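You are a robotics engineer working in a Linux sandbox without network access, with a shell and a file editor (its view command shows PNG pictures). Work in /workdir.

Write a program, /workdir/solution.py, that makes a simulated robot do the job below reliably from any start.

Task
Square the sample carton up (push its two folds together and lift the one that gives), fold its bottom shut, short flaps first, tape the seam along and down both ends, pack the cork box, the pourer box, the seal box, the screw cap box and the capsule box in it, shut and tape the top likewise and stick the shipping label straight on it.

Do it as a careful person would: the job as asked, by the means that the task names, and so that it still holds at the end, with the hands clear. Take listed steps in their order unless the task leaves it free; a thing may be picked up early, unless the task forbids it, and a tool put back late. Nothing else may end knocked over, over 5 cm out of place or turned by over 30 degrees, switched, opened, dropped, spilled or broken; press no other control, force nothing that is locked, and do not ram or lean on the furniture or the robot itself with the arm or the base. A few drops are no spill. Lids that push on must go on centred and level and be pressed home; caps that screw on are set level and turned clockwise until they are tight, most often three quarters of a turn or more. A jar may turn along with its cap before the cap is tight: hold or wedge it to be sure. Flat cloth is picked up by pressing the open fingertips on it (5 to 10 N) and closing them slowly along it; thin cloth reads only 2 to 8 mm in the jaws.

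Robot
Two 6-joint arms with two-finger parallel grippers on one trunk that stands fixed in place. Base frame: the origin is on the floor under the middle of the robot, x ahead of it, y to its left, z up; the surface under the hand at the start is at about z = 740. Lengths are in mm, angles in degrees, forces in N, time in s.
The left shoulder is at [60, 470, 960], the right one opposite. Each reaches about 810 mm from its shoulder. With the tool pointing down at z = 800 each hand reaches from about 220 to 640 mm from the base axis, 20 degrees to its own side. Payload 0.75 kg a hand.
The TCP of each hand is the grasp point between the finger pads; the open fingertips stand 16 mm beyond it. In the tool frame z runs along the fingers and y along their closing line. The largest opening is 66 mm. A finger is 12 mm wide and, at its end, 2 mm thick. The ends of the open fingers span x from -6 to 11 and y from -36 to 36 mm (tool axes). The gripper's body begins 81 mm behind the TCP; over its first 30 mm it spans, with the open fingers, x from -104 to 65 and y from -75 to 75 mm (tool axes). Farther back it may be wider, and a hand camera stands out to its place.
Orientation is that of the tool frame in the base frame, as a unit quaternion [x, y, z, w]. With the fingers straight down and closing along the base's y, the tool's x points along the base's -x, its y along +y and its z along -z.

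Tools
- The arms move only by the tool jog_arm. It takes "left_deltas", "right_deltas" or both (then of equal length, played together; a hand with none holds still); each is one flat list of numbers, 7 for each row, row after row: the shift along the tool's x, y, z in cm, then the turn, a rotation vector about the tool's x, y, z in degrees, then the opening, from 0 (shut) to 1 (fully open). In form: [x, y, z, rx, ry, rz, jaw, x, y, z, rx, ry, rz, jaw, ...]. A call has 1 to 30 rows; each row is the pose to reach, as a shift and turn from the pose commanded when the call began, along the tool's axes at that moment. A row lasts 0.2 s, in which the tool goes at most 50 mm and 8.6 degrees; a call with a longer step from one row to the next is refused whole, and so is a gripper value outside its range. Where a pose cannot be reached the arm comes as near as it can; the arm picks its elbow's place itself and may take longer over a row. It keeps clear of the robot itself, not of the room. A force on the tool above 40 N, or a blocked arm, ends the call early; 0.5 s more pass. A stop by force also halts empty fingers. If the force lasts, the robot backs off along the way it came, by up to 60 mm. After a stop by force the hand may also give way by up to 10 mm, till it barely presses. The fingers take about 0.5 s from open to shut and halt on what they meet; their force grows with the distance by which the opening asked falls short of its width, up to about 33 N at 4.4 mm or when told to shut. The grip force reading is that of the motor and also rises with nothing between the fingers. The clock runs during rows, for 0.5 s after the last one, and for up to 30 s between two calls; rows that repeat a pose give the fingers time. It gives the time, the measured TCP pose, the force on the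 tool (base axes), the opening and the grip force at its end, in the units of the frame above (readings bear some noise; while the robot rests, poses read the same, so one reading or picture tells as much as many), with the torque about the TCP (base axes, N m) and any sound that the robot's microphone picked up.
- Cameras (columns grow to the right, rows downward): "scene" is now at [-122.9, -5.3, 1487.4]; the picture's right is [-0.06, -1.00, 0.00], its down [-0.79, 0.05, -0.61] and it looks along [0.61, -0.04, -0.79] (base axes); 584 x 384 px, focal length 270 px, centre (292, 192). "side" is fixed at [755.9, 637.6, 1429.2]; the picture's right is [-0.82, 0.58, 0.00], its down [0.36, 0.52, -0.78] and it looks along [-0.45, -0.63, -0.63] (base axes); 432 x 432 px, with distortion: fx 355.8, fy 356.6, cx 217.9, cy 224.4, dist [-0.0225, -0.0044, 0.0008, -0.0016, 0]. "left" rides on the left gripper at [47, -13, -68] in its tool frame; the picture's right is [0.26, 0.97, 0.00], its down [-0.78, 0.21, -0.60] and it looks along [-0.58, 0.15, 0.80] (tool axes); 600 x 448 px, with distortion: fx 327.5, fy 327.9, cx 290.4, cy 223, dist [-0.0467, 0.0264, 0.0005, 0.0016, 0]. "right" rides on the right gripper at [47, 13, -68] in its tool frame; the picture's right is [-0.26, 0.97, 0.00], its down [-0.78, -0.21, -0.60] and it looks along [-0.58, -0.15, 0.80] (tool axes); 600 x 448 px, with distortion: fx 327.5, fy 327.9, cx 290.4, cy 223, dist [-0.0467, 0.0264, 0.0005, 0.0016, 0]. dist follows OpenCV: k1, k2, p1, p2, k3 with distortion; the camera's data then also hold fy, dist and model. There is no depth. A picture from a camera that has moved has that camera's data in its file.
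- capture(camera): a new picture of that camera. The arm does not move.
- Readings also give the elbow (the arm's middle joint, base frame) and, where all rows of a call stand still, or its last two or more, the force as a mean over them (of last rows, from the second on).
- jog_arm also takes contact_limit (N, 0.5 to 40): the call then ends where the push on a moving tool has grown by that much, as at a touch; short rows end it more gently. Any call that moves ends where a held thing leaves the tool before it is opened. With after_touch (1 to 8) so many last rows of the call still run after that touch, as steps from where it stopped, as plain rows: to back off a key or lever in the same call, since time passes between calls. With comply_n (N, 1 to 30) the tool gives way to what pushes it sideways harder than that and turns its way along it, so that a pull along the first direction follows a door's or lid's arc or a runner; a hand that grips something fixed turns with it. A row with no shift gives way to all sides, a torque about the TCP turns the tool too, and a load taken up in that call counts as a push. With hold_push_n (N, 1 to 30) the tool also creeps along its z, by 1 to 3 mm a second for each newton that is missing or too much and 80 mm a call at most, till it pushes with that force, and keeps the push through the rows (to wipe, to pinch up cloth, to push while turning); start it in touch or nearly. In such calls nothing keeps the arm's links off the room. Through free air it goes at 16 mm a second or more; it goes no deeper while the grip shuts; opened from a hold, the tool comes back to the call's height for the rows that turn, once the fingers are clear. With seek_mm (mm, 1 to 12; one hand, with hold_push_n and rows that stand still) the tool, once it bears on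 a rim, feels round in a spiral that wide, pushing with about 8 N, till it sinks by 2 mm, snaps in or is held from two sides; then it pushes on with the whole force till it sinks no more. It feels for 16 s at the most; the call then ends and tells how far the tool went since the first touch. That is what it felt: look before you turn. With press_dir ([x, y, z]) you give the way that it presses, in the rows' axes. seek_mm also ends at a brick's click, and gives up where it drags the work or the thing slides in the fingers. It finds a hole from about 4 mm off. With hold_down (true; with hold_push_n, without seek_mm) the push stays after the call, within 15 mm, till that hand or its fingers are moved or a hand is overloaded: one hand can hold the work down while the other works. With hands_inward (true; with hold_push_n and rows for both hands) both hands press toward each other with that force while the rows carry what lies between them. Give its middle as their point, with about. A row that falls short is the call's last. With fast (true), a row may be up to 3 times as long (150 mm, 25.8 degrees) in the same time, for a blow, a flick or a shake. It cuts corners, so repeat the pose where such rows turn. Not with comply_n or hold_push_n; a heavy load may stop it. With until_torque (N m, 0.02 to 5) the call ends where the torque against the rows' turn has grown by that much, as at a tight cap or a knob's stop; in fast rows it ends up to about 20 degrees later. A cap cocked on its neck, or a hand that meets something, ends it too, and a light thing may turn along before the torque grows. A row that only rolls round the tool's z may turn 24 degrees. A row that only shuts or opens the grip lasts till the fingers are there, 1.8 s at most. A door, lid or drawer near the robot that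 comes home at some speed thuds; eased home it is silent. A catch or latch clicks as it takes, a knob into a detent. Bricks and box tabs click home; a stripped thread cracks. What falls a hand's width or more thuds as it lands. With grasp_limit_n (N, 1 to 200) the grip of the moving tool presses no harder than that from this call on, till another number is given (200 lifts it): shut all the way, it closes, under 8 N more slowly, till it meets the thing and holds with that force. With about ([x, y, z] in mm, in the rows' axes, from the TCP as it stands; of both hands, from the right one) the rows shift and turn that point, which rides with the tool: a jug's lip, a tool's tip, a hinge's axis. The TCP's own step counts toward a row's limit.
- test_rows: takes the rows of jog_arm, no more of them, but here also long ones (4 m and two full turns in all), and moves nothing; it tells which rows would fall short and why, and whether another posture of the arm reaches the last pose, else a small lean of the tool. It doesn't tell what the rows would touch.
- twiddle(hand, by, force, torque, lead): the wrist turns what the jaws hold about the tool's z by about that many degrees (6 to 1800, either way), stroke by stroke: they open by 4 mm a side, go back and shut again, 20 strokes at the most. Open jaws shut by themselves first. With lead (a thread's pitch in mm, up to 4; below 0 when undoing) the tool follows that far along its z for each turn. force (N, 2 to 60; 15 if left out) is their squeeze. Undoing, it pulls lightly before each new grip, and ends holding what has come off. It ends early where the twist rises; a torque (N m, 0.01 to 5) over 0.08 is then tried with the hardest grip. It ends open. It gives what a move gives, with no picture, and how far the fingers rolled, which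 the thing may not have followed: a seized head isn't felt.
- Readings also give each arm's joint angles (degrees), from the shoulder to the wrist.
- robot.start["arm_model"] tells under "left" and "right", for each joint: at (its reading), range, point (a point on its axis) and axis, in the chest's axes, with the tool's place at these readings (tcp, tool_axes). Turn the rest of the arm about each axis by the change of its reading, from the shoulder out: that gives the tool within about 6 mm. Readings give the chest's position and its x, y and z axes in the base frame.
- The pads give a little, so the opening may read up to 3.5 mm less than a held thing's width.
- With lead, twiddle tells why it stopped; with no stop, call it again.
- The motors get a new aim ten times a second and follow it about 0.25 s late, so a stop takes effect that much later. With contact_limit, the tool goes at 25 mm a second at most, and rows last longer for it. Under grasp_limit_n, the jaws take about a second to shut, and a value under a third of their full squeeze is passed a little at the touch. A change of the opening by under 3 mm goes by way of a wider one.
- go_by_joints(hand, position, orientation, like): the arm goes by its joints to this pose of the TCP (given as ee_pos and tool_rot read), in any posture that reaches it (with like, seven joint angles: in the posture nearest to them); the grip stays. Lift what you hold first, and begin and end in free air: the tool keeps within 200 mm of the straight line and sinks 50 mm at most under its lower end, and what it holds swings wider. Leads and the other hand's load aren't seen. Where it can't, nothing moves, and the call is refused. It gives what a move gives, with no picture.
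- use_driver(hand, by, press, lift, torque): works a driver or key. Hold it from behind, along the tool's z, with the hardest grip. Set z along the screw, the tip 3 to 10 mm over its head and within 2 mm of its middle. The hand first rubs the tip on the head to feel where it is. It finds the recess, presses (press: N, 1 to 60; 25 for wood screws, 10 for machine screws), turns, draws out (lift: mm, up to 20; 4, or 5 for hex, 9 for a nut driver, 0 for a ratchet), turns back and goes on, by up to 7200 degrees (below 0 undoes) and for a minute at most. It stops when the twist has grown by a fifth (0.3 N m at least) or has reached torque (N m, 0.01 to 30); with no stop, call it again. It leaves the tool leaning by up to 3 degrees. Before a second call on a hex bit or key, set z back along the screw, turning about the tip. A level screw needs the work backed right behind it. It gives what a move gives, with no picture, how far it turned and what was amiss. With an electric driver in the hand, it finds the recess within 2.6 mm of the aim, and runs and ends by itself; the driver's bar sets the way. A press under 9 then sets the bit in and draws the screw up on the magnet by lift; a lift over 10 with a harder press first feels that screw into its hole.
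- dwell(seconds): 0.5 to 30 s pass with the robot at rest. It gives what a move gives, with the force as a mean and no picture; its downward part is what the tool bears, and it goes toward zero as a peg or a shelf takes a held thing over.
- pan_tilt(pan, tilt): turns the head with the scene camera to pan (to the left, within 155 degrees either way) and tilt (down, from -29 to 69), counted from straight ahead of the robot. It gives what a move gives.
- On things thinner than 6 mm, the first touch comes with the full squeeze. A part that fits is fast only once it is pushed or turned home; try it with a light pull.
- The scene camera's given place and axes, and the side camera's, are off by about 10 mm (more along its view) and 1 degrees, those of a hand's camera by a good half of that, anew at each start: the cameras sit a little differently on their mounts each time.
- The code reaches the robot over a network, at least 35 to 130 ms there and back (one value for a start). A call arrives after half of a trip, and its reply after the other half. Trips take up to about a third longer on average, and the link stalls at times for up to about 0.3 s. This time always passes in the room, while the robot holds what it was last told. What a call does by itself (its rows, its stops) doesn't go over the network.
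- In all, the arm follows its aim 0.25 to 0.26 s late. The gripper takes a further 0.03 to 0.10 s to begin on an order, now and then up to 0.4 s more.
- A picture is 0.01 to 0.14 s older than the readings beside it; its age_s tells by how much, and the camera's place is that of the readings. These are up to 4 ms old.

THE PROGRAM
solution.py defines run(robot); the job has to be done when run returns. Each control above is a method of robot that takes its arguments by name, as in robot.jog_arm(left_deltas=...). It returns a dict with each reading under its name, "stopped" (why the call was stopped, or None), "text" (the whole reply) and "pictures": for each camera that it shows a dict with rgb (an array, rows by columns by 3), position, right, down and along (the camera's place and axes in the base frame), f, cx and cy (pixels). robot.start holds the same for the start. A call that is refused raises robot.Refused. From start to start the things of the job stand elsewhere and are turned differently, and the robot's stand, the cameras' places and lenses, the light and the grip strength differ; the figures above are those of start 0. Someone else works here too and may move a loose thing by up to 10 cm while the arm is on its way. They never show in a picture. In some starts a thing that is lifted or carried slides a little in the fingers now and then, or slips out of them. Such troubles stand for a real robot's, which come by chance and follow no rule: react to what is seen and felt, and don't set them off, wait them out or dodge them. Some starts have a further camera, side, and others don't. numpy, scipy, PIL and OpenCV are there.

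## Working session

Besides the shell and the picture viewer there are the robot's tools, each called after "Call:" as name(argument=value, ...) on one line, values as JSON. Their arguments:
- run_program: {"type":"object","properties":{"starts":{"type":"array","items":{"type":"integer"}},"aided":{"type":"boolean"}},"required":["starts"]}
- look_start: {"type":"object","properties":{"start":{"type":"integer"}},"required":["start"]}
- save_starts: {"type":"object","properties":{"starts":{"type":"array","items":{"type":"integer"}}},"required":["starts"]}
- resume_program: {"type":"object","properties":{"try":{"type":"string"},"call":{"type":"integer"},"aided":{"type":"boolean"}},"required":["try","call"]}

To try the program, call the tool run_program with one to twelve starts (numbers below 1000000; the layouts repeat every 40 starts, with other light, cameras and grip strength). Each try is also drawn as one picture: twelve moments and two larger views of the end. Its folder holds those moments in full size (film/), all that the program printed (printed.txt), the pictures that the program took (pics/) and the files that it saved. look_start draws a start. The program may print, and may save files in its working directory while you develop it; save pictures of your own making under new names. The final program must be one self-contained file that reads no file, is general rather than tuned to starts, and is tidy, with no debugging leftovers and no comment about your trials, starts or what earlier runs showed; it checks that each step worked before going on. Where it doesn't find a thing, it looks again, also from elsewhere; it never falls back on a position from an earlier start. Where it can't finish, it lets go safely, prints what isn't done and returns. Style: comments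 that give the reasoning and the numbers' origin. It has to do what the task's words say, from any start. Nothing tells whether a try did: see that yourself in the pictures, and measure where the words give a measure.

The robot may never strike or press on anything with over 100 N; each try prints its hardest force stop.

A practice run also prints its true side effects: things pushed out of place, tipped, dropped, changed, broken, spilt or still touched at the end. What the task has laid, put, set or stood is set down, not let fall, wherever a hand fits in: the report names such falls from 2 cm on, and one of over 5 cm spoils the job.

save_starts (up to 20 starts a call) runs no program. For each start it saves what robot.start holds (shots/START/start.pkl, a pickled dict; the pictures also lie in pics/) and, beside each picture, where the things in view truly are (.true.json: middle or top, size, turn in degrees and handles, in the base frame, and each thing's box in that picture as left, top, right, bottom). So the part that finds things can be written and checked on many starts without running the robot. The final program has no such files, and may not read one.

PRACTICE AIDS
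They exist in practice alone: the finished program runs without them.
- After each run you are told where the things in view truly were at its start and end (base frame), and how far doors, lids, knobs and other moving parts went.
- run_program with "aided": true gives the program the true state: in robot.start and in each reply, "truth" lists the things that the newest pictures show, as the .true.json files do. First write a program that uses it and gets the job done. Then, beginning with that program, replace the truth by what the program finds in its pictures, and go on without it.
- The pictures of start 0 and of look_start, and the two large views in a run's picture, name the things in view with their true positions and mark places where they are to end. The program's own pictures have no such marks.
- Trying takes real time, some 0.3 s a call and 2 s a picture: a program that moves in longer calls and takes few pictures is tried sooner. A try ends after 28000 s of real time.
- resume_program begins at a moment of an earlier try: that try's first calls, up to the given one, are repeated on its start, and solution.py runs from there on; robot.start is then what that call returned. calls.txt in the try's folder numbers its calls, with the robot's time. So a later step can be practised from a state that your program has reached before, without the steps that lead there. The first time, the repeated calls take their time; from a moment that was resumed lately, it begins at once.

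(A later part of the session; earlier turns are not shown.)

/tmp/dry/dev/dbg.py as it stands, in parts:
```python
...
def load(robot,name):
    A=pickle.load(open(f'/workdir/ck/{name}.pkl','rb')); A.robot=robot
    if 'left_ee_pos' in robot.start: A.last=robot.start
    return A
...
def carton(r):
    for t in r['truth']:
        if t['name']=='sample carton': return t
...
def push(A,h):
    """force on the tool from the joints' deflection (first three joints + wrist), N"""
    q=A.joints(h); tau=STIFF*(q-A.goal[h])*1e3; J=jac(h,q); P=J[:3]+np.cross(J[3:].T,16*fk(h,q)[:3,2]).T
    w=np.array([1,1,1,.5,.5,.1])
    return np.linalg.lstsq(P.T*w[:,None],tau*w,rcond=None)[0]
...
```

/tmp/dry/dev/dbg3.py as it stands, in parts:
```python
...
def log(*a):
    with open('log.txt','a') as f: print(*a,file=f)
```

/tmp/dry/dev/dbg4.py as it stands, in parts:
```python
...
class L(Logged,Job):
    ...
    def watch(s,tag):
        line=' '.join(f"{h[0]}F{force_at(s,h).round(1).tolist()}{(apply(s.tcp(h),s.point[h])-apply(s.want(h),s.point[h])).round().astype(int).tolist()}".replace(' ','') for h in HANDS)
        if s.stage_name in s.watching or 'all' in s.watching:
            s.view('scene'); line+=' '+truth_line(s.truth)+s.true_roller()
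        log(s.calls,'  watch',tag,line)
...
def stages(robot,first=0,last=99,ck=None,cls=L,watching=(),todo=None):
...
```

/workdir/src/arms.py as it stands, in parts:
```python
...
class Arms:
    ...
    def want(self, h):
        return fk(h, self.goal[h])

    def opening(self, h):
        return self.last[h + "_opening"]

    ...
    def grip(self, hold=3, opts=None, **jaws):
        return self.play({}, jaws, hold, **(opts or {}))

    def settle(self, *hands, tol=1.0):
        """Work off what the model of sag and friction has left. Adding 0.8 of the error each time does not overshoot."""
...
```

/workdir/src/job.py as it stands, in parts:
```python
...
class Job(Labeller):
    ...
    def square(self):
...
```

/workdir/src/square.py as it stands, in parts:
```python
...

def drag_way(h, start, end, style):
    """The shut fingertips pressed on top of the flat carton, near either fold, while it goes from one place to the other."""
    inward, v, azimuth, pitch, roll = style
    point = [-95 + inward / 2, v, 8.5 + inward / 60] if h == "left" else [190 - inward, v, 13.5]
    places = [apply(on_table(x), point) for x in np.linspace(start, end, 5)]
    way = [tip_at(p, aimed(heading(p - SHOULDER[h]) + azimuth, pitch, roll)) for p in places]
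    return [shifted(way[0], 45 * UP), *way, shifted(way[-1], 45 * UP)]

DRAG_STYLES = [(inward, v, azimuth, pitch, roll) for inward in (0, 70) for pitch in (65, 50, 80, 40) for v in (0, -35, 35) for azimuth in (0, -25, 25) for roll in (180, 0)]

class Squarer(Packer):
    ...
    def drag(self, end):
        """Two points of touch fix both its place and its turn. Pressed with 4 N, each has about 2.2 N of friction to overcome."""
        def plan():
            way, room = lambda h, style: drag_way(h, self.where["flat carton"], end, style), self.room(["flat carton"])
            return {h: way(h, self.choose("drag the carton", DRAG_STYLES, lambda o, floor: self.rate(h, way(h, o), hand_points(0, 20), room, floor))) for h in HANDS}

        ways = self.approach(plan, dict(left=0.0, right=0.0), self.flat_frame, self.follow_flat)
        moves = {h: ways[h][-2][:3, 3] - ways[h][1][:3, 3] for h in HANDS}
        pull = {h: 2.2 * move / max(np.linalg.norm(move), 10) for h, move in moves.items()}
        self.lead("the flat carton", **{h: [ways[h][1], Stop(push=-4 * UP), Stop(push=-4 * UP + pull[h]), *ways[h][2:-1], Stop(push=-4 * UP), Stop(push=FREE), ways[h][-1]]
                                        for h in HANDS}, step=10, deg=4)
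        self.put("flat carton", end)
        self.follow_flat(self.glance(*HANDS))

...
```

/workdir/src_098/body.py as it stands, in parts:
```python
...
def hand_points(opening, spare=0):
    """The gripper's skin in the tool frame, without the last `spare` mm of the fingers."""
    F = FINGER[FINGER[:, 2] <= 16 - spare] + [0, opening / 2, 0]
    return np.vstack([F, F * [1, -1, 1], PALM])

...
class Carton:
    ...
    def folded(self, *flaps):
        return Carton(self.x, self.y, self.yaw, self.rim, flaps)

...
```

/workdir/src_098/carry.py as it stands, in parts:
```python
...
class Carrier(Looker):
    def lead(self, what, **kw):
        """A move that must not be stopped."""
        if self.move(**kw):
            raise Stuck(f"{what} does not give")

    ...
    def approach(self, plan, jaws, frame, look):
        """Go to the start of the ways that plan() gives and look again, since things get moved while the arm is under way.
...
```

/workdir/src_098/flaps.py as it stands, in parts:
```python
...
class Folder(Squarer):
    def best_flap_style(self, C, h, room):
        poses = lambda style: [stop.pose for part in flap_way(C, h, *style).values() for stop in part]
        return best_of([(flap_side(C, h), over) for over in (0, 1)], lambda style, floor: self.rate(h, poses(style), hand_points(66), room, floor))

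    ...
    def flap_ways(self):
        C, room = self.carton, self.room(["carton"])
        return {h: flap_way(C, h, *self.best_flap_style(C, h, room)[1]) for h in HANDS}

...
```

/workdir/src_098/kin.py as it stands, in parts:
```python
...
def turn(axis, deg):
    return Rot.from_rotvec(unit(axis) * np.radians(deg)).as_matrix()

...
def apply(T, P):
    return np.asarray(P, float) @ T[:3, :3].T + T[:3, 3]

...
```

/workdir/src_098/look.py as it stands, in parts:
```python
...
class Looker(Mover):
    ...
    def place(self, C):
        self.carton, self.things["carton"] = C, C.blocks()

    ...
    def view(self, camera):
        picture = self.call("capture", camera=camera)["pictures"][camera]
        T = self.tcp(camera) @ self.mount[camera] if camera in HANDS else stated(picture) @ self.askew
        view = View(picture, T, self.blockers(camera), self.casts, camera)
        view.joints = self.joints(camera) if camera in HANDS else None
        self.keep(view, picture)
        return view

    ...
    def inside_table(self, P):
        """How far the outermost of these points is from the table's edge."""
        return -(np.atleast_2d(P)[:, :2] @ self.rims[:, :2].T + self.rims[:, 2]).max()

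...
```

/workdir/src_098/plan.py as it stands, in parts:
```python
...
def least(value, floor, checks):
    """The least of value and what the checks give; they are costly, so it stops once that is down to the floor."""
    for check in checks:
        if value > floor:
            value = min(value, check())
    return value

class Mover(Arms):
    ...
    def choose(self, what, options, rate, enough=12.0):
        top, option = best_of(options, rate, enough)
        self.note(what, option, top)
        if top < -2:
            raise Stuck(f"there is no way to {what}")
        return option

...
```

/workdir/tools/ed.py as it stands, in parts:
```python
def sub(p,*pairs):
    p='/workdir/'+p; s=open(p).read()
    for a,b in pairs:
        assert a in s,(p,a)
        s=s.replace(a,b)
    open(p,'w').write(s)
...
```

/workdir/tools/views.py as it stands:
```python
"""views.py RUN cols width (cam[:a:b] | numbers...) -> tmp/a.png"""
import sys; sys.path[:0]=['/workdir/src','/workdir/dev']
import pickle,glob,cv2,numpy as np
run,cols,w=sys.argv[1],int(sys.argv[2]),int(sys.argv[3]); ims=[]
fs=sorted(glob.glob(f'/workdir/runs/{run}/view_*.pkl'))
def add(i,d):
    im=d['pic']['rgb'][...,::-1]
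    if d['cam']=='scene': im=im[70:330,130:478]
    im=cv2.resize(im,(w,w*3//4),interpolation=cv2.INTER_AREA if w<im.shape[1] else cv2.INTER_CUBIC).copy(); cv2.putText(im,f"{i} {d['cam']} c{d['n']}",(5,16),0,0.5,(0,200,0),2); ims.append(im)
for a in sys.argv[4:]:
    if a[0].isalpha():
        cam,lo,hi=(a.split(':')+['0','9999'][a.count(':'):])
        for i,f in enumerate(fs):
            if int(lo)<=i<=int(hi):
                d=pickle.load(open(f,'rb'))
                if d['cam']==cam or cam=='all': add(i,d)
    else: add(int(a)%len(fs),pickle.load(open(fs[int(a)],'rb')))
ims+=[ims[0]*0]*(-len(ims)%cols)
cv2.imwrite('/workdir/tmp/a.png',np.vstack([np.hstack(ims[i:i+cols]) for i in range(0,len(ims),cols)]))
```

```bash
cd /workdir && python - <<'E'
import sys; sys.path.insert(0,'tools')
from ed import *
sub('src/square.py',
('''def drag_way(h, start, end, style):
    """The shut fingertips pressed on top of the flat carton, near either fold, while it goes from one place to the other."""
    inward, v, azimuth, pitch, roll = style
    point = [-95 + inward / 2, v, 8.5 + inward / 60] if h == "left" else [190 - inward, v, 13.5]
''','''def drag_way(h, start, end, style):
    """The shut fingertips pressed on top of the flat carton, near either fold, while it goes from one place to the other."""
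    inward, v, azimuth, pitch, roll = style
    point = [-95 + inward, v, 8.5 + inward / 30] if h == "left" else [190 - inward, v, 13.5]
'''),
('''DRAG_STYLES = [(inward, v, azimuth, pitch, roll) for inward in (0, 70) for pitch in (65, 50, 80, 40) for v in (0, -35, 35) for azimuth in (0, -25, 25) for roll in (180, 0)]
''','''# On a wall if it can be, else on a near flap (v = -100). A flatter hand would come too close to the card with its cameras.
DRAG_STYLES = [(inward, v, azimuth, pitch, roll) for inward in (0, 55, 110) for pitch in (65, 50, 80) for v in (0, -35, 35, -100)
               for azimuth in (0, -25, 25) for roll in (180, 0)]
DRAG_PUSH = 5.0
'''),
('''        """Two points of touch fix both its place and its turn. Pressed with 4 N, each has about 2.2 N of friction to overcome."""
        def plan():
            way, room = lambda h, style: drag_way(h, self.where["flat carton"], end, style), self.room(["flat carton"])
            return {h: way(h, self.choose("drag the carton", DRAG_STYLES, lambda o, floor: self.rate(h, way(h, o), hand_points(0, 20), room, floor))) for h in HANDS}
''','''        """Two points of touch fix both its place and its turn. The table holds each back with about 0.55 of its push."""
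        def best_way(h):
            room, ways = self.room(["flat carton"]), lambda style: drag_way(h, self.where["flat carton"], end, style)
            supported = lambda way: self.inside_table(np.array([apply(T, FINGERTIP) for T in way]))
            rate = lambda style, floor: least(supported(ways(style)), floor, [lambda: self.rate(h, ways(style), hand_points(0, 20), room, floor)])
            return ways(self.choose("drag the carton", DRAG_STYLES, rate))
'''),
('''        ways = self.approach(plan, dict(left=0.0, right=0.0), self.flat_frame, self.follow_flat)
        moves = {h: ways[h][-2][:3, 3] - ways[h][1][:3, 3] for h in HANDS}
        pull = {h: 2.2 * move / max(np.linalg.norm(move), 10) for h, move in moves.items()}
        self.lead("the flat carton", **{h: [ways[h][1], Stop(push=-4 * UP), Stop(push=-4 * UP + pull[h]), *ways[h][2:-1], Stop(push=-4 * UP), Stop(push=FREE), ways[h][-1]]
                                        for h in HANDS}, step=10, deg=4)
''','''        def stops(way):
            move, down = way[-2][:3, 3] - way[1][:3, 3], -DRAG_PUSH * UP
            pull = 0.55 * DRAG_PUSH * move / max(np.linalg.norm(move), 10)
            return [way[1], Stop(push=down), Stop(push=down + pull), *way[2:-1], Stop(push=down), Stop(push=FREE), way[-1]]

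        ways = self.approach(lambda: {h: best_way(h) for h in HANDS}, dict(left=0.0, right=0.0), self.flat_frame, self.follow_flat)
        self.lead("the flat carton", **{h: stops(ways[h]) for h in HANDS}, step=10, deg=4)
'''))
E
grep -n "def inside_table" -A12 src/*.py; cat tools/fl.py | head -30; for r in 098_start71 098_start77 099_start76 099_start99 099_start150; do echo "## $r"; grep -n "watch \(down\|settled\|clamped\|turned\|opened\|50\|90\|rocked\)\|trouble\|=====" runs/$r/log.txt | grep -B9 -A1 "jam" | cut -c1-190; done
```

```text
src/look.py:227:    def inside_table(self, P):
src/look.py-228-        """How far the outermost of these points is from the table's edge."""
src/look.py-229-        return -(np.atleast_2d(P)[:, :2] @ self.rims[:, :2].T + self.rims[:, 2]).max()
src/look.py-230-
src/look.py-231-    def survey(self):
src/look.py-232-        """Calibrate on ten views from each hand, then find all things. Until then the arms keep above a layer 80 mm thick on
src/look.py-233-        the table, and at first also out of the far corner, where the tall leaflet stands."""
src/look.py-234-        self.things = {"unseen": [(pose([820, -290, 870]), [500, 700, 280]), (pose([500, -100, 770]), [700, 1400, 100])]}
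src/look.py-235-        self.aim_head([440, -130, TABLE])
src/look.py-236-        self.park()
src/look.py-237-        for attempt in range(3):
src/look.py-238-            views = [self.view("scene")]
src/look.py-239-            if None in [self.spot(name, views, 0.2) for name in ("flat carton", "leaflet")]:
import sys,glob,re
for d in sorted(glob.glob(f'/workdir/runs/{sys.argv[1]}_start*')):
    out='';st=''
    for l in open(d+'/log.txt'):
        if '=====' in l: st=l.split()[3]
        m=re.search(r'watch (settled|turned|opened|50|90) lF(\S+) rF(\S+) (?:.*yaw (\S+).* th (\S+) (\[.*?\]))?',l)
        if m:
            if m[1]=='settled': out+=f'\n{d[-7:]} {st[6:9]} y{m[4]}'; k=0
            k+=1
            if k<=5 and k!=2: out+=f" |{m[1][:3]} {m[5]} {(m[6] or '').replace(' ','')}"+(f" L{m[2][m[2].index(']')+1:]} R{m[3][m[3].index(']')+1:]}" if k==4 else '')
        if 'trouble' in l and 'close' in st: out+=' !'+l.split('trouble')[1][:16]
    print(out,end='')
print()
## 098_start71
86:236   watch settled lF[-0.0,0.8,-5.1][0,-2,5] rF[0.3,-1.5,-4.5][-2,4,2] c[367, -138, 876] yaw -86.2 tilt 0.0 th 87.5 [80, 82, -2, -2]
87:238   watch clamped lF[0.2,-1.0,-4.0][0,1,-2] rF[-0.9,0.0,-3.2][1,-2,-1] c[362, -141, 876] yaw -88.6 tilt 0.0 th 88.5 [87, 84, 1, 2]
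88:240   watch turned lF[-0.5,-0.6,-4.2][2,1,0] rF[1.3,1.6,-4.8][0,-2,0] c[362, -141, 876] yaw -88.9 tilt 0.1 th 89.2 [92, 91, 52, 52]
89:243   watch opened lF[0.2,1.3,-5.2][-2,-2,2] rF[-4.4,-0.6,2.8][6,-5,-3] c[358, -146, 879] yaw -88.6 tilt 0.8 th 88.5 [89, 88, 54, 31]
90:245   watch 50 lF[2.0,4.1,-4.8][-10,-6,3] rF[-1.1,3.2,-6.6][5,-3,12] c[348, -158, 892] yaw -89.9 tilt 8.5 th 89.4 [88, 87, 49, 37]
91:247   watch rocked 16 lF[3.4,1.2,-5.5][-14,-4,2] rF[-0.6,3.0,-6.2][3,-2,11] c[345, -155, 892] yaw -89.6 tilt 8.4 th 89.3 [88, 87, 51, 36]
92:249   watch rocked 16 lF[3.6,1.7,-5.4][-15,-5,2] rF[-0.4,2.9,-6.3][2,-2,11] c[345, -155, 891] yaw -89.0 tilt 7.8 th 89.3 [88, 87, 52, 35]
93:251   watch rocked 17 lF[4.0,1.4,-5.4][-16,-5,2] rF[-0.2,3.1,-6.2][2,-2,10] c[345, -152, 889] yaw -87.9 tilt 7.0 th 89.3 [88, 87, 53, 35]
94:253   watch 90 lF[7.6,3.7,-4.1][-31,-9,-1] rF[-4.3,4.0,-7.6][15,-13,-2] c[318, -161, 875] yaw -95.4 tilt 1.0 th 89.6 [88, 87, 55, 31]
95:255 v100 trouble the flaps jam None
118:291   watch down lF[-0.9,4.8,1.3][-3,1,-13] rF[5.3,3.4,-7.6][-6,-1,2] c[372, -136, 876] yaw -89.9 tilt 0.0 th 89.9 [123, 83, 22, 21]
## 098_start77
277:541   watch down lF[0.4,-0.4,-3.3][-1,2,-5] rF[0.6,-0.4,-2.5][-2,0,-2] c[374, -208, 792] yaw -53.8 tilt 0.1 th 89.8 [100, 92, 0, 1]
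278:545   watch settled lF[-1.0,1.5,-2.8][0,0,-2] rF[0.3,-0.8,-1.8][-2,0,-3] c[374, -208, 792] yaw -53.8 tilt 0.1 th 89.8 [96, 93, 0, 1]
279:547   watch clamped lF[-1.4,2.1,-2.6][1,0,-2] rF[-0.2,-0.3,-1.8][-1,-1,-3] c[374, -209, 792] yaw -53.5 tilt 0.1 th 89.7 [87, 86, 0, 1]
280:549   watch turned lF[-0.4,0.8,-3.9][0,-1,1] rF[-2.7,-0.1,-4.5][3,0,1] c[376, -209, 792] yaw -53.0 tilt 0.1 th 89.7 [94, 88, 47, 47]
281:552   watch opened lF[-0.9,1.5,-4.6][0,-1,1] rF[-0.7,0.8,-3.3][2,0,4] c[378, -209, 792] yaw -52.4 tilt 0.1 th 89.7 [93, 87, 20, 49]
282:554   watch 50 lF[-1.0,1.5,-4.6][0,-1,1] rF[1.8,0.6,-0.8][-3,0,-2] c[378, -209, 792] yaw -52.4 tilt 0.1 th 89.7 [92, 87, 49, 49]
283:556   watch 90 lF[-1.0,1.5,-4.6][0,-1,1] rF[1.5,0.6,-9.1][-3,0,0] c[378, -209, 792] yaw -52.4 tilt 0.1 th 89.7 [92, 90, 90, 49]
284:559   watch 50 lF[-2.4,-2.6,-2.3][9,5,1] rF[1.4,0.6,-8.9][-3,0,0] c[378, -209, 792] yaw -52.4 tilt 0.0 th 89.7 [90, 90, 90, 42]
285:561   watch 90 lF[-3.5,-0.1,-7.5][15,7,-1] rF[1.4,0.5,-8.8][-3,0,0] c[378, -210, 792] yaw -52.4 tilt 0.0 th 89.7 [90, 90, 90, 90]
286:561 v237 trouble the flaps jam None
297:566 ===== 8 seal t 867.8 cpu 62
## 099_start76
278:550   watch down lF[0.0,-0.0,-3.8][0,1,-1] rF[-0.1,-2.2,-1.1][-1,3,-3] c[372, -196, 792] yaw -50.7 tilt 0.0 th 89.6 [100, 92, 1, 0]
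279:554   watch settled lF[-0.6,0.9,-3.2][0,0,-2] rF[0.4,-0.9,-3.1][-1,1,-1] c[372, -196, 792] yaw -50.7 tilt 0.1 th 89.6 [100, 90, 1, 0]
280:556   watch clamped lF[-1.1,1.6,-2.8][0,0,-2] rF[0.6,1.5,-4.8][-1,-3,0] c[371, -196, 792] yaw -50.8 tilt 0.1 th 89.6 [92, 80, 0, 0]
281:558   watch turned lF[0.0,0.6,-4.4][-1,-2,2] rF[-3.1,1.2,-5.2][4,-3,2] c[373, -198, 793] yaw -49.8 tilt 0.3 th 89.6 [93, 89, 48, 50]
282:561   watch opened lF[-1.4,2.3,-5.1][1,-3,4] rF[1.8,4.4,-0.4][-2,-10,-2] c[376, -199, 794] yaw -50.1 tilt 0.8 th 89.6 [89, 88, 31, 52]
283:563   watch 50 lF[-2.0,3.7,-4.5][0,-5,4] rF[0.3,0.2,-0.5][1,0,-1] c[375, -201, 792] yaw -49.9 tilt 0.2 th 89.3 [88, 88, 51, 50]
284:565   watch 90 lF[-2.0,3.8,-4.5][0,-5,4] rF[-0.6,-0.5,-7.1][1,0,-1] c[375, -201, 792] yaw -49.9 tilt 0.1 th 89.3 [90, 90, 90, 51]
285:568   watch 50 lF[-3.3,-0.9,-1.1][9,5,-2] rF[-0.8,-1.1,-6.7][1,1,-1] c[375, -200, 792] yaw -49.6 tilt 0.1 th 89.3 [90, 90, 90, 44]
286:570   watch 90 lF[-5.2,1.8,-7.2][19,6,3] rF[-0.8,-1.1,-6.6][1,0,-1] c[375, -200, 792] yaw -49.6 tilt 0.1 th 89.3 [90, 90, 90, 87]
287:570 v243 trouble the flaps jam None
298:575 ===== 8 seal t 982.2 cpu 100
## 099_start99
83:229   watch settled lF[-0.8,0.9,-3.9][2,0,1] rF[0.3,-2.0,-2.6][-3,4,-2] c[360, -135, 876] yaw -85.2 tilt 0.1 th 87.7 [89, 92, 0, 0]
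84:231   watch clamped lF[1.0,-2.1,-4.7][-2,1,-1] rF[0.4,2.0,-4.0][1,-5,-2] c[361, -138, 876] yaw -84.7 tilt 0.1 th 87.7 [87, 86, 2, 0]
85:233   watch turned lF[0.3,-1.6,-4.8][0,1,1] rF[5.8,5.6,-7.5][-1,-4,1] c[361, -137, 876] yaw -85.2 tilt 0.0 th 88.6 [93, 89, 47, 47]
86:236   watch opened lF[0.6,-1.2,-6.1][-1,0,3] rF[0.3,3.4,-1.7][5,-6,3] c[358, -142, 880] yaw -85.9 tilt 1.8 th 88.6 [88, 88, 51, 31]
87:238   watch 50 lF[2.4,1.4,-5.5][-10,-4,3] rF[-2.6,3.9,-7.3][10,-6,14] c[346, -153, 890] yaw -88.2 tilt 7.3 th 88.9 [88, 86, 46, 22]
88:240   watch rocked 14 lF[2.9,-0.3,-6.1][-11,-3,3] rF[-0.8,3.4,-6.4][4,-4,11] c[344, -153, 890] yaw -89.0 tilt 7.3 th 89.2 [88, 86, 46, 28]
89:242   watch rocked 12 lF[3.0,-1.6,-6.5][-10,-1,4] rF[-0.5,3.4,-6.4][3,-3,11] c[343, -152, 889] yaw -89.7 tilt 6.7 th 89.2 [88, 86, 46, 29]
90:244   watch rocked 12 lF[2.9,-1.0,-6.5][-10,-2,4] rF[-0.2,3.4,-6.4][2,-3,11] c[343, -152, 888] yaw -89.8 tilt 5.9 th 89.3 [88, 86, 46, 29]
91:246   watch 90 lF[7.4,2.3,-4.9][-29,-7,0] rF[-3.4,3.5,-8.2][13,-11,-1] c[318, -157, 879] yaw -93.0 tilt 2.8 th 90.7 [86, 88, 47, 29]
92:248 v94 trouble the flaps jam None
105:262   watch down lF[0.0,-0.4,-2.9][-1,2,-5] rF[-0.8,-0.4,-1.2][-1,-2,-6] c[344, -147, 874] yaw -90.0 tilt 1.4 th 89.8 [96, 97, 23, 22]
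## 099_start150
97:256   watch rocked 15 lF[3.3,4.5,-5.6][-16,-8,6] rF[-0.2,2.2,-2.2][0,-4,-1] c[337, -162, 880] yaw -87.8 tilt 1.8 th 89.0 [88, 87, 53, 29]
98:258   watch rocked 15 lF[3.4,4.3,-5.6][-16,-8,6] rF[-0.0,2.3,-2.2][-1,-4,-1] c[336, -162, 880] yaw -88.2 tilt 1.7 th 89.0 [88, 87, 53, 29]
99:260   watch 90 lF[7.1,6.8,-4.4][-32,-12,3] rF[-2.8,3.2,-7.1][10,-11,-4] c[315, -170, 875] yaw -91.8 tilt 0.9 th 89.0 [88, 87, 55, 28]
100:263   watch 50 lF[4.4,-2.3,-2.8][-8,-1,1] rF[-2.2,3.6,-7.3][9,-11,-4] c[312, -166, 876] yaw -93.7 tilt 0.1 th 88.7 [89, 88, 63, 22]
101:265   watch 90 lF[4.1,-2.4,-8.9][-13,-3,-2] rF[-2.0,3.6,-7.3][8,-11,-4] c[311, -166, 876] yaw -93.7 tilt 0.0 th 88.6 [90, 90, 90, 22]
124:299   watch 50 lF[1.8,-2.6,-2.5][1,4,-3] rF[-1.1,-0.9,0.1][1,1,0] c[383, -139, 876] yaw -94.6 tilt 0.1 th 88.5 [89, 86, 54, 20]
125:301   watch 90 lF[2.0,-3.7,-8.8][-2,3,-2] rF[-1.2,-1.1,0.1][1,1,0] c[402, -139, 876] yaw -99.4 tilt 0.2 th 88.7 [89, 86, 48, 20]
126:303   watch 50 lF[1.7,-3.5,-8.6][-1,3,-3] rF[2.5,0.6,-4.7][-8,6,7] c[403, -138, 876] yaw -99.4 tilt 0.1 th 89.3 [91, 87, 48, 37]
127:305   watch 90 lF[1.0,1.0,-2.4][-9,3,-23] rF[3.7,-3.5,-4.7][-15,8,-8] c[417, -138, 876] yaw -96.4 tilt 0.0 th 87.7 [121, 89, 34, 76]
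128:305 v126 trouble the flaps jam None
158:330 ===== 4 seal t 521.7 cpu 55
```

```bash
cd /workdir && python - <<'E'
import sys,glob,re
for d in sorted(glob.glob('/workdir/runs/09[689]_start*')):
    out='';st='';k=9
    for l in open(d+'/log.txt'):
        if '=====' in l: st=l.split()[3]
        m=re.search(r'watch (settled|turned|opened|50|90) lF(\S+) rF(\S+) (?:.*yaw (\S+) tilt (\S+) th (\S+) (\[.*?\]))?',l)
        if m:
            if m[1]=='settled': out+=f'\n{d[-12:]:13s} {st[6:9]} y{m[4]}'; k=0
            k+=1
            if k in(2,3,4): out+=f" |{m[1][:3]} t{m[5]} {m[6]} {(m[7] or '').replace(' ','')} R{m[3][m[3].index(']')+1:]}"
        if ('trouble' in l or 'rocked' in l) and 'close' in st: out+='!' if 'trouble' in l else 'r'
    print(out,end='')
print()
E
python tools/views.py 099_start99 3 480 all:76:90; grep -n "watch \(settled\|clamped\|turned\|opened\|50\)" runs/099_start99/log.txt | head -5 | cut -c1-60
```

```text
096_start106  bot y-82.9 |tur t0.2 88.4 [92,90,50,51] R[-1,-1,2] |ope t0.3 88.5 [89,90,52,29] R[2,-3,-4] |50 t1.3 88.8 [88,86,51,25] R[7,-6,-1]rrr
096_start106  top y-46.3 |tur t0.1 90.0 [93,93,49,51] R[2,-4,1] |ope t0.5 89.9 [89,88,30,52] R[-2,-9,-2] |50 t0.1 89.8 [88,88,51,51] R[-3,-2,-2]
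096_start110  bot y-87.6 |tur t0.0 89.3 [93,89,49,49] R[0,-2,1] |ope t0.2 89.2 [88,87,51,21] R[3,-6,6] |50 t0.1 89.4 [88,87,51,40] R[4,-6,1]
/096_start61  bot y-88.0 |tur t0.1 89.7 [93,90,48,51] R[1,0,3] |ope t0.1 89.5 [89,87,52,24] R[3,-4,5] |50 t0.0 89.5 [89,87,52,42] R[8,-7,1]
/096_start61  top y-48.7 |tur t0.1 89.8 [92,89,49,49] R[5,-1,3] |ope t0.0 89.8 [88,87,22,50] R[2,-5,6] |50 t0.1 89.8 [88,88,54,50] R[0,-1,-5]
/096_start62  bot y-90.1 |tur t0.1 90.9 [95,88,46,49] R[1,0,2] |ope t1.0 88.8 [93,86,49,22] R[5,-2,15] |50 t0.0 89.6 [92,87,50,48] R[1,-8,2]
/096_start62  top y-46.8 |tur t0.3 89.8 [94,89,49,49] R[1,-2,2] |ope t0.1 89.8 [92,87,22,50] R[3,-2,7] |50 t0.1 89.8 [92,87,48,51] R[-5,-4,-2]
/096_start63  bot y-87.2 |tur t0.1 90.3 [93,89,45,46] R[-1,-3,2] |ope t0.3 89.0 [92,86,47,22] R[3,-2,12] |50 t0.1 89.4 [92,87,48,38] R[6,-4,11]
/096_start63  top y-50.2 |tur t0.1 89.9 [93,88,43,47] R[6,-5,2] |ope t0.7 89.9 [89,88,31,50] R[2,-10,-2] |50 t0.0 89.9 [88,87,47,50] R[-2,0,1]
/096_start65  bot y-89.2 |tur t0.1 91.0 [91,89,50,51] R[0,-1,2] |ope t0.4 89.7 [88,87,51,30] R[2,-4,4] |50 t0.0 89.4 [88,87,51,40] R[5,-4,9]
/096_start65  top y-50.6 |tur t0.1 89.8 [92,89,48,49] R[3,-2,2] |ope t0.1 89.8 [89,87,21,50] R[3,-4,5] |50 t0.1 89.8 [88,87,48,50] R[-3,-2,-2]
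/096_start67  bot y-87.4 |tur t0.2 89.6 [93,90,48,50] R[0,-3,3] |ope t0.1 88.7 [89,86,50,22] R[4,-2,9] |50 t0.1 89.3 [88,87,50,40] R[4,-4,9]
/096_start67  top y-48.7 |tur t0.1 89.7 [94,89,49,49] R[4,0,2] |ope t0.1 89.7 [92,87,22,50] R[3,-1,5] |50 t0.1 89.7 [92,87,49,51] R[-2,-2,-2]
/096_start98  bot y-81.9 |tur t0.1 88.8 [92,89,47,48] R[0,-4,3] |ope t1.0 88.8 [88,87,51,30] R[2,-6,1] |50 t0.2 88.9 [88,86,50,25] R[9,-5,2]r
/096_start98  top y-50.3 |tur t0.1 89.6 [94,93,45,45] R[2,-2,2] |ope t0.1 89.6 [92,87,20,48] R[2,-4,4] |50 t0.0 89.6 [92,88,51,49] R[-2,-2,-3]
/098_start68  bot y-85.4 |tur t0.2 88.7 [88,89,48,51] R[1,0,2] |ope t0.1 89.7 [87,87,50,23] R[4,-3,4] |50 t0.0 89.6 [88,87,50,39] R[4,-2,9]
/098_start68  top y-51.8 |tur t0.0 89.7 [92,92,49,49] R[0,1,2] |ope t0.0 89.7 [89,87,22,51] R[-1,-2,-1] |50 t0.1 89.7 [89,88,51,51] R[-2,-1,-3]
/098_start69  bot y-88.5 |tur t0.0 91.6 [93,89,47,48] R[-1,0,1] |ope t1.0 89.1 [88,87,50,22] R[4,-2,11] |50 t0.2 89.3 [88,87,50,39] R[8,-8,0]
/098_start69  top y-48.6 |tur t0.1 89.6 [93,88,47,47] R[4,-3,1] |ope t0.1 89.6 [89,87,21,49] R[2,-2,6] |50 t0.1 89.6 [89,88,51,50] R[1,-1,-1]
/098_start71  bot y-86.2 |tur t0.1 89.2 [92,91,52,52] R[0,-2,0] |ope t0.8 88.5 [89,88,54,31] R[6,-5,-3] |50 t8.5 89.4 [88,87,49,37] R[5,-3,12]rrr!
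/098_start71  bot y-89.9 |tur t0.1 89.7 [87,88,49,49] R[2,-4,1] |ope t0.2 89.7 [87,87,49,22] R[6,-3,8] |50 t0.1 89.8 [87,87,49,46] R[6,-8,-2]
/098_start71  top y-51.1 |tur t0.2 89.7 [95,94,49,48] R[2,-1,1] |ope t0.1 89.8 [93,87,23,50] R[0,-1,0] |50 t0.1 89.8 [93,87,46,50] R[-4,-4,-5]
/098_start72  bot y-88.3 |tur t0.2 90.2 [94,89,48,49] R[-2,0,1] |ope t0.4 88.7 [89,86,50,21] R[3,-5,7] |50 t0.1 89.3 [88,87,51,42] R[7,-8,1]
/098_start72  top y-49.6 |tur t0.0 89.8 [92,89,49,50] R[3,-4,0] |ope t0.7 89.8 [89,88,30,52] R[0,-9,-3] |50 t0.1 89.7 [88,87,48,51] R[0,0,0]
/098_start74  bot y-86.4 |tur t0.1 89.4 [93,89,49,50] R[1,-3,0] |ope t0.4 88.7 [88,86,51,22] R[7,-5,11] |50 t0.0 89.3 [88,87,51,40] R[5,-3,9]
/098_start74  top y-44.7 |tur t0.1 89.6 [88,89,49,49] R[4,-2,0] |ope t0.0 89.6 [88,87,22,50] R[4,-3,4] |50 t0.0 89.7 [88,87,49,50] R[-2,-2,-2]
/098_start77  bot y-87.4 |tur t0.1 89.9 [92,89,48,50] R[-1,0,1] |ope t1.0 88.9 [88,86,50,23] R[4,0,13] |50 t0.0 89.3 [88,87,51,38] R[6,-5,0]
/098_start77  top y-53.8 |tur t0.1 89.7 [94,88,47,47] R[3,0,1] |ope t0.1 89.7 [93,87,20,49] R[2,0,4] |50 t0.1 89.7 [92,87,49,49] R[-3,0,-2]!
/098_start78  bot y-88.1 |tur t0.1 90.7 [90,89,47,49] R[0,0,2] |ope t0.1 89.2 [88,86,49,22] R[7,-1,12] |50 t0.1 89.5 [88,87,49,40] R[4,-4,10]
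/098_start78  top y-52.5 |tur t0.1 89.8 [88,88,47,49] R[3,-2,2] |ope t0.1 89.8 [88,87,30,50] R[3,-2,4] |50 t0.1 89.7 [88,87,48,50] R[-4,-2,-2]
/098_start79  bot y-88.1 |tur t0.1 89.4 [93,90,48,50] R[2,-2,0] |ope t0.3 88.7 [92,86,50,22] R[8,-5,9] |50 t0.0 89.4 [92,87,51,44] R[7,-4,1]
/098_start79  top y-51.8 |tur t0.1 89.6 [94,89,49,50] R[5,-3,0] |ope t0.1 89.6 [93,87,22,51] R[5,-6,3] |50 t0.2 89.6 [93,87,48,51] R[-2,2,-2]
099_start102  bot y-86.8 |tur t0.2 90.0 [87,89,48,49] R[-1,1,2] |ope t0.1 89.3 [88,87,49,22] R[5,-1,14] |50 t0.1 89.6 [88,87,49,42] R[5,-4,11]
099_start102  top y-48.9 |tur t0.1 89.9 [93,89,49,50] R[4,-2,2] |ope t0.7 89.9 [89,89,31,52] R[1,-7,-2] |50 t0.0 89.6 [88,87,47,51] R[-1,-1,0]
099_start111  bot y-89.3 |tur t0.1 91.4 [93,90,48,50] R[-1,-1,0] |ope t0.7 88.7 [89,86,50,23] R[3,-1,10] |50 t0.1 89.3 [89,87,51,41] R[6,-6,8]
099_start111  top y-49.2 |tur t0.3 89.6 [95,88,48,49] R[4,-3,3] |ope t0.1 89.6 [93,87,21,50] R[2,-1,9] |50 t0.1 89.6 [93,88,50,50] R[-3,-1,-2]
099_start116  bot y-87.9 |tur t0.0 91.3 [92,89,46,49] R[0,-1,2] |ope t0.1 90.2 [88,87,49,23] R[2,-3,6] |50 t0.2 90.2 [88,88,50,46] R[4,-4,3]
099_start116  top y-47.6 |tur t0.1 89.9 [88,88,48,49] R[1,-5,2] |ope t1.0 89.9 [88,88,30,50] R[-2,-10,-1] |50 t0.1 89.9 [87,87,47,50] R[-3,0,-1]
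099_start150  bot y-85.5 |tur t0.1 89.4 [94,87,48,44] R[-2,-1,0] |ope t0.9 88.9 [88,87,51,30] R[4,-4,-2] |50 t1.8 89.0 [88,87,52,31] R[3,-6,0]rrr!
099_start150  top y-48.6 |tur t0.0 88.0 [93,89,44,47] R[5,-2,1] |ope t0.1 88.0 [92,88,20,49] R[7,-4,6] |50 t0.1 88.1 [92,89,47,49] R[-2,-2,-1]
/099_start75  bot y-87.9 |tur t0.0 89.7 [92,89,48,50] R[3,-1,1] |ope t0.2 88.9 [88,86,50,23] R[5,1,13] |50 t0.1 89.6 [88,87,50,48] R[7,-4,-2]
/099_start75  top y-47.6 |tur t0.2 90.0 [92,88,48,50] R[3,-2,2] |ope t0.9 90.0 [88,89,31,51] R[-2,-7,-2] |50 t0.1 90.0 [88,87,48,51] R[-1,-3,-1]
/099_start76  bot y-86.2 |tur t0.1 89.4 [93,89,48,50] R[1,-1,1] |ope t2.4 88.9 [88,87,52,31] R[7,-3,4] |50 t1.9 89.1 [88,87,52,35] R[4,-4,8]
/099_start76  top y-50.7 |tur t0.3 89.6 [93,89,48,50] R[4,-3,2] |ope t0.8 89.6 [89,88,31,52] R[-2,-10,-2] |50 t0.2 89.3 [88,88,51,50] R[1,0,-1]!
/099_start83  bot y-90.6 |tur t0.1 89.0 [94,89,48,50] R[0,1,4] |ope t0.1 88.8 [92,86,50,22] R[6,0,9] |50 t0.1 89.4 [92,87,51,43] R[6,-6,1]
/099_start83  top y-51.9 |tur t0.1 89.7 [92,89,48,48] R[5,-2,3] |ope t0.1 89.7 [90,87,22,49] R[3,-3,5] |50 t0.2 89.7 [90,88,52,50] R[-1,-1,-2]
/099_start95  bot y-87.4 |tur t0.3 89.7 [93,90,50,50] R[-3,3,3] |ope t2.1 88.9 [88,87,52,31] R[5,0,5] |50 t0.2 88.7 [88,86,51,23] R[10,-6,9]r
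/099_start95  top y-52.9 |tur t0.1 89.7 [93,94,49,49] R[2,1,1] |ope t0.1 89.8 [93,87,23,50] R[1,-2,-1] |50 t0.1 89.8 [93,87,47,50] R[-2,-1,1]
/099_start99  bot y-85.2 |tur t0.0 88.6 [93,89,47,47] R[-1,-4,1] |ope t1.8 88.6 [88,88,51,31] R[5,-6,3] |50 t7.3 88.9 [88,86,46,22] R[10,-6,14]rrr!
/099_start99  bot y-89.9!!
/099_start99  bot y-90.5 |tur t0.5 90.3 [99,88,44,44] R[2,-4,2] |ope t1.1 88.7 [93,86,45,18] R[5,-1,16] |50 t0.9 89.6 [92,87,46,38] R[5,-6,2]
83:229   watch settled lF[-0.8,0.9,-3.9][2,0,1] rF[0.3,-2.0,
84:231   watch clamped lF[1.0,-2.1,-4.7][-2,1,-1] rF[0.4,2.0
85:233   watch turned lF[0.3,-1.6,-4.8][0,1,1] rF[5.8,5.6,-7
86:236   watch opened lF[0.6,-1.2,-6.1][-1,0,3] rF[0.3,3.4,-
87:238   watch 50 lF[2.4,1.4,-5.5][-10,-4,3] rF[-2.6,3.9,-7.
```

```bash
cd /workdir && cat dev/dbg4.py dev/stub.py; cat runs/099_start99/ck.txt runs/099_start150/ck.txt runs/098_start71/ck.txt; ls ck | grep "099_start99\|099_start150"
```

```text
"""stage runner with checkpoints and truth logging"""
import sys; sys.path[:0]=['/workdir/src','/workdir/dev']
import os; os.environ['OMP_NUM_THREADS']=os.environ['OPENBLAS_NUM_THREADS']='1'
from dbg3 import *
from job import *
import traceback
cv2.setNumThreads(1)
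STAGES=['survey','lay_out','square','close_bottom','seal','turn_over','fill','close_top','seal','label']
def truth_line(truth):
    try:
        C,F,th=true_carton(truth)
        return f"c{F[:3,3].round().astype(int).tolist()} yaw {C.yaw:.1f} tilt {np.degrees(np.arccos(min(1,abs(F[2,1])))):.1f} th {th:.1f} {np.round(C.flaps).astype(int).tolist()}"
    except Exception as e: return 'no truth'
class L(Logged,Job):
    watching=()
    def watch(s,tag):
        line=' '.join(f"{h[0]}F{force_at(s,h).round(1).tolist()}{(apply(s.tcp(h),s.point[h])-apply(s.want(h),s.point[h])).round().astype(int).tolist()}".replace(' ','') for h in HANDS)
        if s.stage_name in s.watching or 'all' in s.watching:
            s.view('scene'); line+=' '+truth_line(s.truth)+s.true_roller()
        log(s.calls,'  watch',tag,line)
    def nothing(s): pass
    def true_roller(s):
        g=[t for t in s.truth or [] if 'gun' in t['name']]
        if not g or not len(s.held['right']): return ''
        c,hd=np.array(g[0]['centre']),np.array(g[0]['handles'][0]); G=s.tcp('right')@inv(s.gun)
        R=Rot.align_vectors([unit(c-hd),G[:3,1]],[unit([92.,-18,0]),[0,1,0]],weights=[100,1])[0].as_matrix()
        return f" roller {apply(inv(s.carton.T),c-R@[-141.5,-52,0]).round().astype(int).tolist()} op {s.opening('right')}"
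    def fit_carton(s,views,*a):
        f=Job.fit_carton(s,views,*a)
        if s.truth: log(s.calls,'   true',truth_line(s.truth))
        return f
def stages(robot,first=0,last=99,ck=None,cls=L,watching=(),todo=None):
    A=load(cls,robot,ck) if ck else cls(robot)
    A.watching=watching
    for i,name in enumerate(STAGES):
        if not first<=i<=last: continue
        A.stage_name=name; log(A.calls,'=====',i,name,'t',A.last['t'],'cpu',round(time.process_time()))
        try: getattr(A,name)()
        except Exception as e:
            log(traceback.format_exc()); print('FAILED',name,repr(e)); break
        save(A,f's{i}')
    return A
import sys; sys.path.insert(0,'/workdir/dev')
from dbg4 import *
def run(robot): stages(robot,watching=('all',))
099_start99_s0 call 58 t 129.4
099_start99_s1 call 58 t 129.4
099_start99_s2 call 193 t 339.0
099_start99_s3 call 368 t 603.7
099_start150_s0 call 57 t 132.6
099_start150_s1 call 57 t 132.6
099_start150_s2 call 207 t 336.5
099_start150_s3 call 330 t 521.7
099_start150_s4 call 425 t 664.4
099_start150_s5 call 487 t 754.4
099_start150_s6 call 583 t 904.9
099_start150_s7 call 653 t 999.7
099_start150_s8 call 743 t 1129.8
099_start150_s9 call 795 t 1224.4
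098_start71_s0 call 59 t 145.3
098_start71_s1 call 59 t 145.3
098_start71_s2 call 200 t 336.0
098_start71_s3 call 337 t 549.1
098_start71_s4 call 429 t 684.2
098_start71_s5 call 471 t 748.3
098_start71_s6 call 576 t 926.4
098_start71_s7 call 649 t 1020.1
098_start71_s8 call 816 t 1285.1
098_start71_s9 call 866 t 1375.4
099_start150_s0.pkl
099_start150_s1.pkl
099_start150_s2.pkl
099_start150_s3.pkl
099_start150_s4.pkl
099_start150_s5.pkl
099_start150_s6.pkl
099_start150_s7.pkl
099_start150_s8.pkl
099_start150_s9.pkl
099_start99_s0.pkl
099_start99_s1.pkl
099_start99_s2.pkl
099_start99_s3.pkl
```

```bash
cd /workdir && grep -n "watch \(settled\|clamped\|turned\|opened\|50\)" runs/099_start99/log.txt | head -5 | cut -c1-40; python - <<'E'
import pickle,glob
for f in sorted(glob.glob('/workdir/runs/099_start99/view_*.pkl')):
    d=pickle.load(open(f,'rb'))
    if 225<=d['n']<=250: print(f[-7:-4],d['cam'],d['n'],list(d.keys()))
E
```

```text
83:229   watch settled lF[-0.8,0.9,-3.9]
84:231   watch clamped lF[1.0,-2.1,-4.7]
85:233   watch turned lF[0.3,-1.6,-4.8][
86:236   watch opened lF[0.6,-1.2,-6.1][
87:238   watch 50 lF[2.4,1.4,-5.5][-10,-Traceback (most recent call last):
  File "<stdin>", line 3, in <module>
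ModuleNotFoundError: No module named 'body'
```

```bash
cd /workdir && cat > solution.py <<'E'
import sys; sys.path.insert(0,'/workdir/dev')
from dbg4 import *
class Done(Exception): pass
class X(L):
    def w(s,tag):
        s.watch(tag+f" op {s.opening('right')} rot {np.round(Rot.from_matrix(s.carton.T[:3,:3].T@s.tcp('right')[:3,:3]@s.want('right')[:3,:3].T@s.carton.T[:3,:3]).as_rotvec(degrees=True),1)} tip {apply(inv(s.carton.T),apply(s.tcp('right'),FINGERTIP)).round(1)}"); s.view('right')
    def fold_flaps(self):
        self.approach(lambda: {h: way["short"][:1] for h, way in self.flap_ways().items()}, dict(left=1.0, right=1.0), lambda: self.carton.T, self.follow_carton)
        way = self.flap_ways()
        log('styles',[self.best_flap_style(self.carton,h,self.room(['carton']))[1] for h in HANDS])
        self.lead("a short flap", **{h: way[h]["short"] for h in HANDS}, step=7)
        self.watch("down")
        self.settle(*HANDS, tol=2)
        self.watch("settled")
        if self.move(**{h: Stop(jaw=0.0) for h in HANDS}, hold=2):
            self.grip(left=0.0, right=0.0)
        self.watch("clamped")
        self.lead("a long flap", **{h: way[h]["turn"] for h in HANDS}, deg=5)
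        self.w("turned")
        self.place(self.carton.folded(*SPRUNG))
        self.lead("a long flap", left=Stop(push=-5 * UP))
        for k,o in enumerate(way['right']['out']+way['right']['long'][:4]):
            self.lead("a long flap", right=o, deg=5, hold=1, step=12)
            self.w(f"out{k}")
        raise Done
def run(robot): stages(robot,3,3,'099_start99_s2',X,watching=('all',))
E
```

```text
(no output)
```

Call:
resume_program(try="099_start99", call=193, aided=true)

```text
start 99: the program ran to its end; ended at 419 s after 69 calls; force stops 0; side effects: sample carton is still touched; sample carton left bottom is still touched; sample carton back bottom is still touched; sample carton front bottom is still touched; picture: runs/100_start99/film.png
truly, at the start (base frame, mm): sample carton middle [351.0, -196.0, 742.0], turned -81.0 degrees; cork box middle [334.0, 27.0, 759.0], turned -56.0 degrees; sample carton inside top [307.0, -203.0, 828.0], turned -81.0 degrees; pourer box middle [427.0, 26.0, 760.0], turned -85.0 degrees; seal box middle [358.0, 248.0, 757.0], turned 5.0 degrees; screw cap box middle [517.0, 34.0, 758.0], turned -91.0 degrees; capsule box middle [412.0, 164.0, 760.0], turned 151.0 degrees; shipping label middle [617.0, 121.0, 815.0], turned -108.0 degrees; clamp disc middle [375.0, 765.0, 750.0], turned -90.0 degrees; sample carton left wall middle [345.0, -161.0, 749.0], turned to 2.0 degrees (shut 90.0, open 0.0); sample carton left bottom flap middle [256.0, -175.0, 749.0], turned to 0.0 degrees (shut 90.0, open 0.0); sample carton front bottom flap middle [258.0, -211.0, 742.0], turned to 0.0 degrees (shut 90.0, open 0.0); sample carton left top flap middle [434.0, -146.0, 749.0], turned to 0.0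 degrees (shut 90.0, open 0.0); sample carton front top flap middle [443.0, -180.0, 742.0], turned to 0.0 degrees (shut 90.0, open 0.0); sample carton back wall middle [378.0, -363.0, 752.0], turned to 178.0 degrees (shut 90.0, open 0.0); sample carton back bottom flap middle [285.0, -378.0, 752.0], turned to 0.0 degrees (shut 90.0, open 0.0)
truly, at the end (base frame, mm): sample carton middle [267.0, -151.0, 884.0], turned -89.0 degrees; cork box middle [402.0, 335.0, 759.0], turned 0.0 degrees; sample carton inside top [353.0, -146.0, 928.0], turned -89.0 degrees; pourer box middle [528.0, 332.0, 760.0], turned 90.0 degrees; seal box middle [358.0, 248.0, 757.0], turned 5.0 degrees; screw cap box middle [462.0, 233.0, 758.0], turned 0.0 degrees; capsule box middle [412.0, 164.0, 760.0], turned 151.0 degrees; shipping label middle [617.0, 121.0, 815.0], turned -108.0 degrees; sample carton back bottom flap middle [425.0, -144.0, 975.0], turned to 20.4 degrees (shut 90.0, open 0.0); sample carton left bottom flap middle [351.0, -69.0, 927.0], turned to 88.2 degrees (shut 90.0, open 0.0); sample carton left wall middle [351.0, -29.0, 876.0], turned to 88.7 degrees (shut 90.0, open 0.0); sample carton front bottom flap middle [299.0, -145.0, 964.0], turned to 47.8 degrees (shut 90.0, open 0.0); sample carton back wall middle [440.0, -150.0, 884.0], turned to 91.3 degrees (shut 90.0, open 0.0); sample carton right bottom flap middle [356.0, -226.0, 939.0], turned to 86.1 degrees (shut 90.0, open 0.0); sample carton left top flap middle [351.0, -35.0, 786.0], turned to 0.0 degrees (shut 90.0, open 0.0); sample carton front top flap middle [266.0, -157.0, 790.0], turned to -1.3 degrees (shut 90.0, open 0.0)
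truly, parts that move: sample carton left wall turns from 90 (shut) to 0 (open) degrees: 2 at the start, 2 to 126.5 on the way, 88.7 at the end; sample carton left bottom flap turns from 90 (shut) to 0 (open) degrees: 0 at the start, 0 to 94.8 on the way, 88.2 at the end; sample carton front bottom flap turns from 90 (shut) to 0 (open) degrees: 0 at the start, -0.2 to 50.5 on the way, 47.8 at the end; sample carton left top flap turns from 90 (shut) to 0 (open) degrees: 0 at the start, 0 to 0 on the way, 0 at the end; sample carton front top flap turns from 90 (shut) to 0 (open) degrees: 0 at the start, -3.6 to 0.5 on the way, -1.3 at the end; sample carton back wall turns from 90 (shut) to 0 (open) degrees: 178 at the start, 53.5 to 178 on the way, 91.3 at the end; sample carton back bottom flap turns from 90 (shut) to 0 (open) degrees: 0 at the start, -0.3 to 47 on the way, 20.4 at the end; sample carton back top flap turns from 90 (shut) to 0 (open) degrees: 0 at the start, 0 to 0 on the way, 0 at the end
FAILED close_bottom Done()
```

```bash
cd /workdir && grep "watch\|styles" runs/100_start99/log.txt | tail -16 | cut -c1-230; ls runs/100_start99/view_* | wc -l; python tools/views.py 100_start99 4 400 right:18:99
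```

```text
209   watch tuck lF[-0.9,2.1,-3.0][2,-2,5] rF[0.1,-1.4,-1.6][-2,1,-1] c[361, -134, 876] yaw -86.0 tilt 0.1 th 90.1 [95, 101, 0, 0]
211   watch tuck lF[-0.9,2.4,-1.0][1,-3,6] rF[0.2,-0.9,1.0][-2,1,-2] c[361, -134, 876] yaw -85.0 tilt 0.1 th 87.1 [47, 52, 0, 0]
styles [(-1, 0), (1, 1)]
223   watch down lF[1.0,-1.7,-4.7][-2,1,0] rF[0.8,-1.1,-3.2][-3,2,-2] c[360, -135, 876] yaw -85.2 tilt 0.0 th 87.7 [90, 90, 0, 0]
227   watch settled lF[-0.0,1.0,-3.5][-1,0,-1] rF[-0.2,-2.0,-2.3][-3,3,-3] c[360, -135, 876] yaw -85.1 tilt 0.1 th 87.7 [94, 92, 0, 0]
229   watch clamped lF[-0.4,1.1,-3.0][0,0,-3] rF[-1.2,-0.1,-2.8][2,-2,-3] c[363, -136, 876] yaw -84.8 tilt 0.1 th 87.7 [90, 88, 0, 0]
231   watch turned op 3.9 rot [ 0.7 -1.1  0.6] tip [95.9 85.6  1.6] lF[-1.7,1.3,-4.0][6,0,1] rF[4.4,4.3,-6.9][0,-3,1] c[365, -136, 876] yaw -86.3 tilt 0.1 th 89.5 [93, 89, 47, 46]
235   watch out0 op 3.4 rot [ 4.4 -2.2  3.4] tip [95.8 91.4  5.2] lF[-2.7,2.2,-5.3][9,-1,4] rF[-1.2,0.9,-1.5][5,-2,5] c[369, -137, 879] yaw -85.2 tilt 1.1 th 89.0 [88, 87, 50, 31]
238   watch out1 op 9.6 rot [ 4.5 -2.   3. ] tip [96.1 92.9  6.7] lF[-2.7,2.2,-5.1][9,-1,3] rF[-1.8,0.7,-1.8][7,-3,6] c[368, -138, 879] yaw -85.3 tilt 1.1 th 88.9 [88, 87, 50, 31]
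241   watch out2 op 26.8 rot [ 4.6 -2.5  3. ] tip [99.3 93.  11.6] lF[-1.6,3.5,-4.8][4,-3,3] rF[-2.7,1.2,0.2][7,-6,1] c[362, -141, 880] yaw -86.2 tilt 1.6 th 88.9 [88, 87, 50, 30]
244   watch out3 op 27.0 rot [ 1.3 -0.1  3.5] tip [124.7  79.1  21.2] lF[-1.9,6.6,-4.3][3,-6,4] rF[3.4,-4.8,-2.7][-9,16,7] c[357, -152, 884] yaw -88.8 tilt 4.0 th 88.2 [89, 87, 48, 15]
247   watch out4 op 0.0 rot [ 2.5 -0.1  0.2] tip [149.1  96.8  68.4] lF[-1.7,5.2,-4.6][3,-5,4] rF[-1.4,3.0,-4.1][6,-7,8] c[358, -150, 885] yaw -88.5 tilt 4.2 th 88.4 [88, 86, 48, 15]
250   watch out5 op 0.0 rot [2.6 0.5 0.2] tip [-11.2  93.2  68.5] lF[-1.6,4.9,-4.7][3,-5,4] rF[-1.7,2.6,-4.0][9,-6,11] c[357, -150, 885] yaw -88.5 tilt 4.2 th 88.5 [88, 86, 48, 15]
253   watch out6 op 0.0 rot [2.1 0.1 0.5] tip [-13.4  76.7  58.5] lF[-1.6,4.9,-4.7][3,-5,4] rF[-2.2,1.8,-2.9][6,-4,6] c[357, -150, 885] yaw -88.5 tilt 4.2 th 88.5 [88, 86, 48, 15]
256   watch out7 op 0.0 rot [2.1 0.2 0.1] tip [-12.2  68.9  55.7] lF[-1.5,4.6,-4.8][2,-5,4] rF[-2.2,2.7,-3.8][7,-6,7] c[357, -150, 885] yaw -88.5 tilt 4.2 th 88.7 [88, 86, 48, 19]
259   watch out8 op 0.0 rot [2.3 0.2 0. ] tip [-10.7  64.6  52.4] lF[-0.8,5.2,-4.7][-1,-6,4] rF[-3.4,2.9,-4.9][10,-7,9] c[354, -151, 884] yaw -88.6 tilt 3.8 th 88.7 [88, 86, 48, 20]
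36
```

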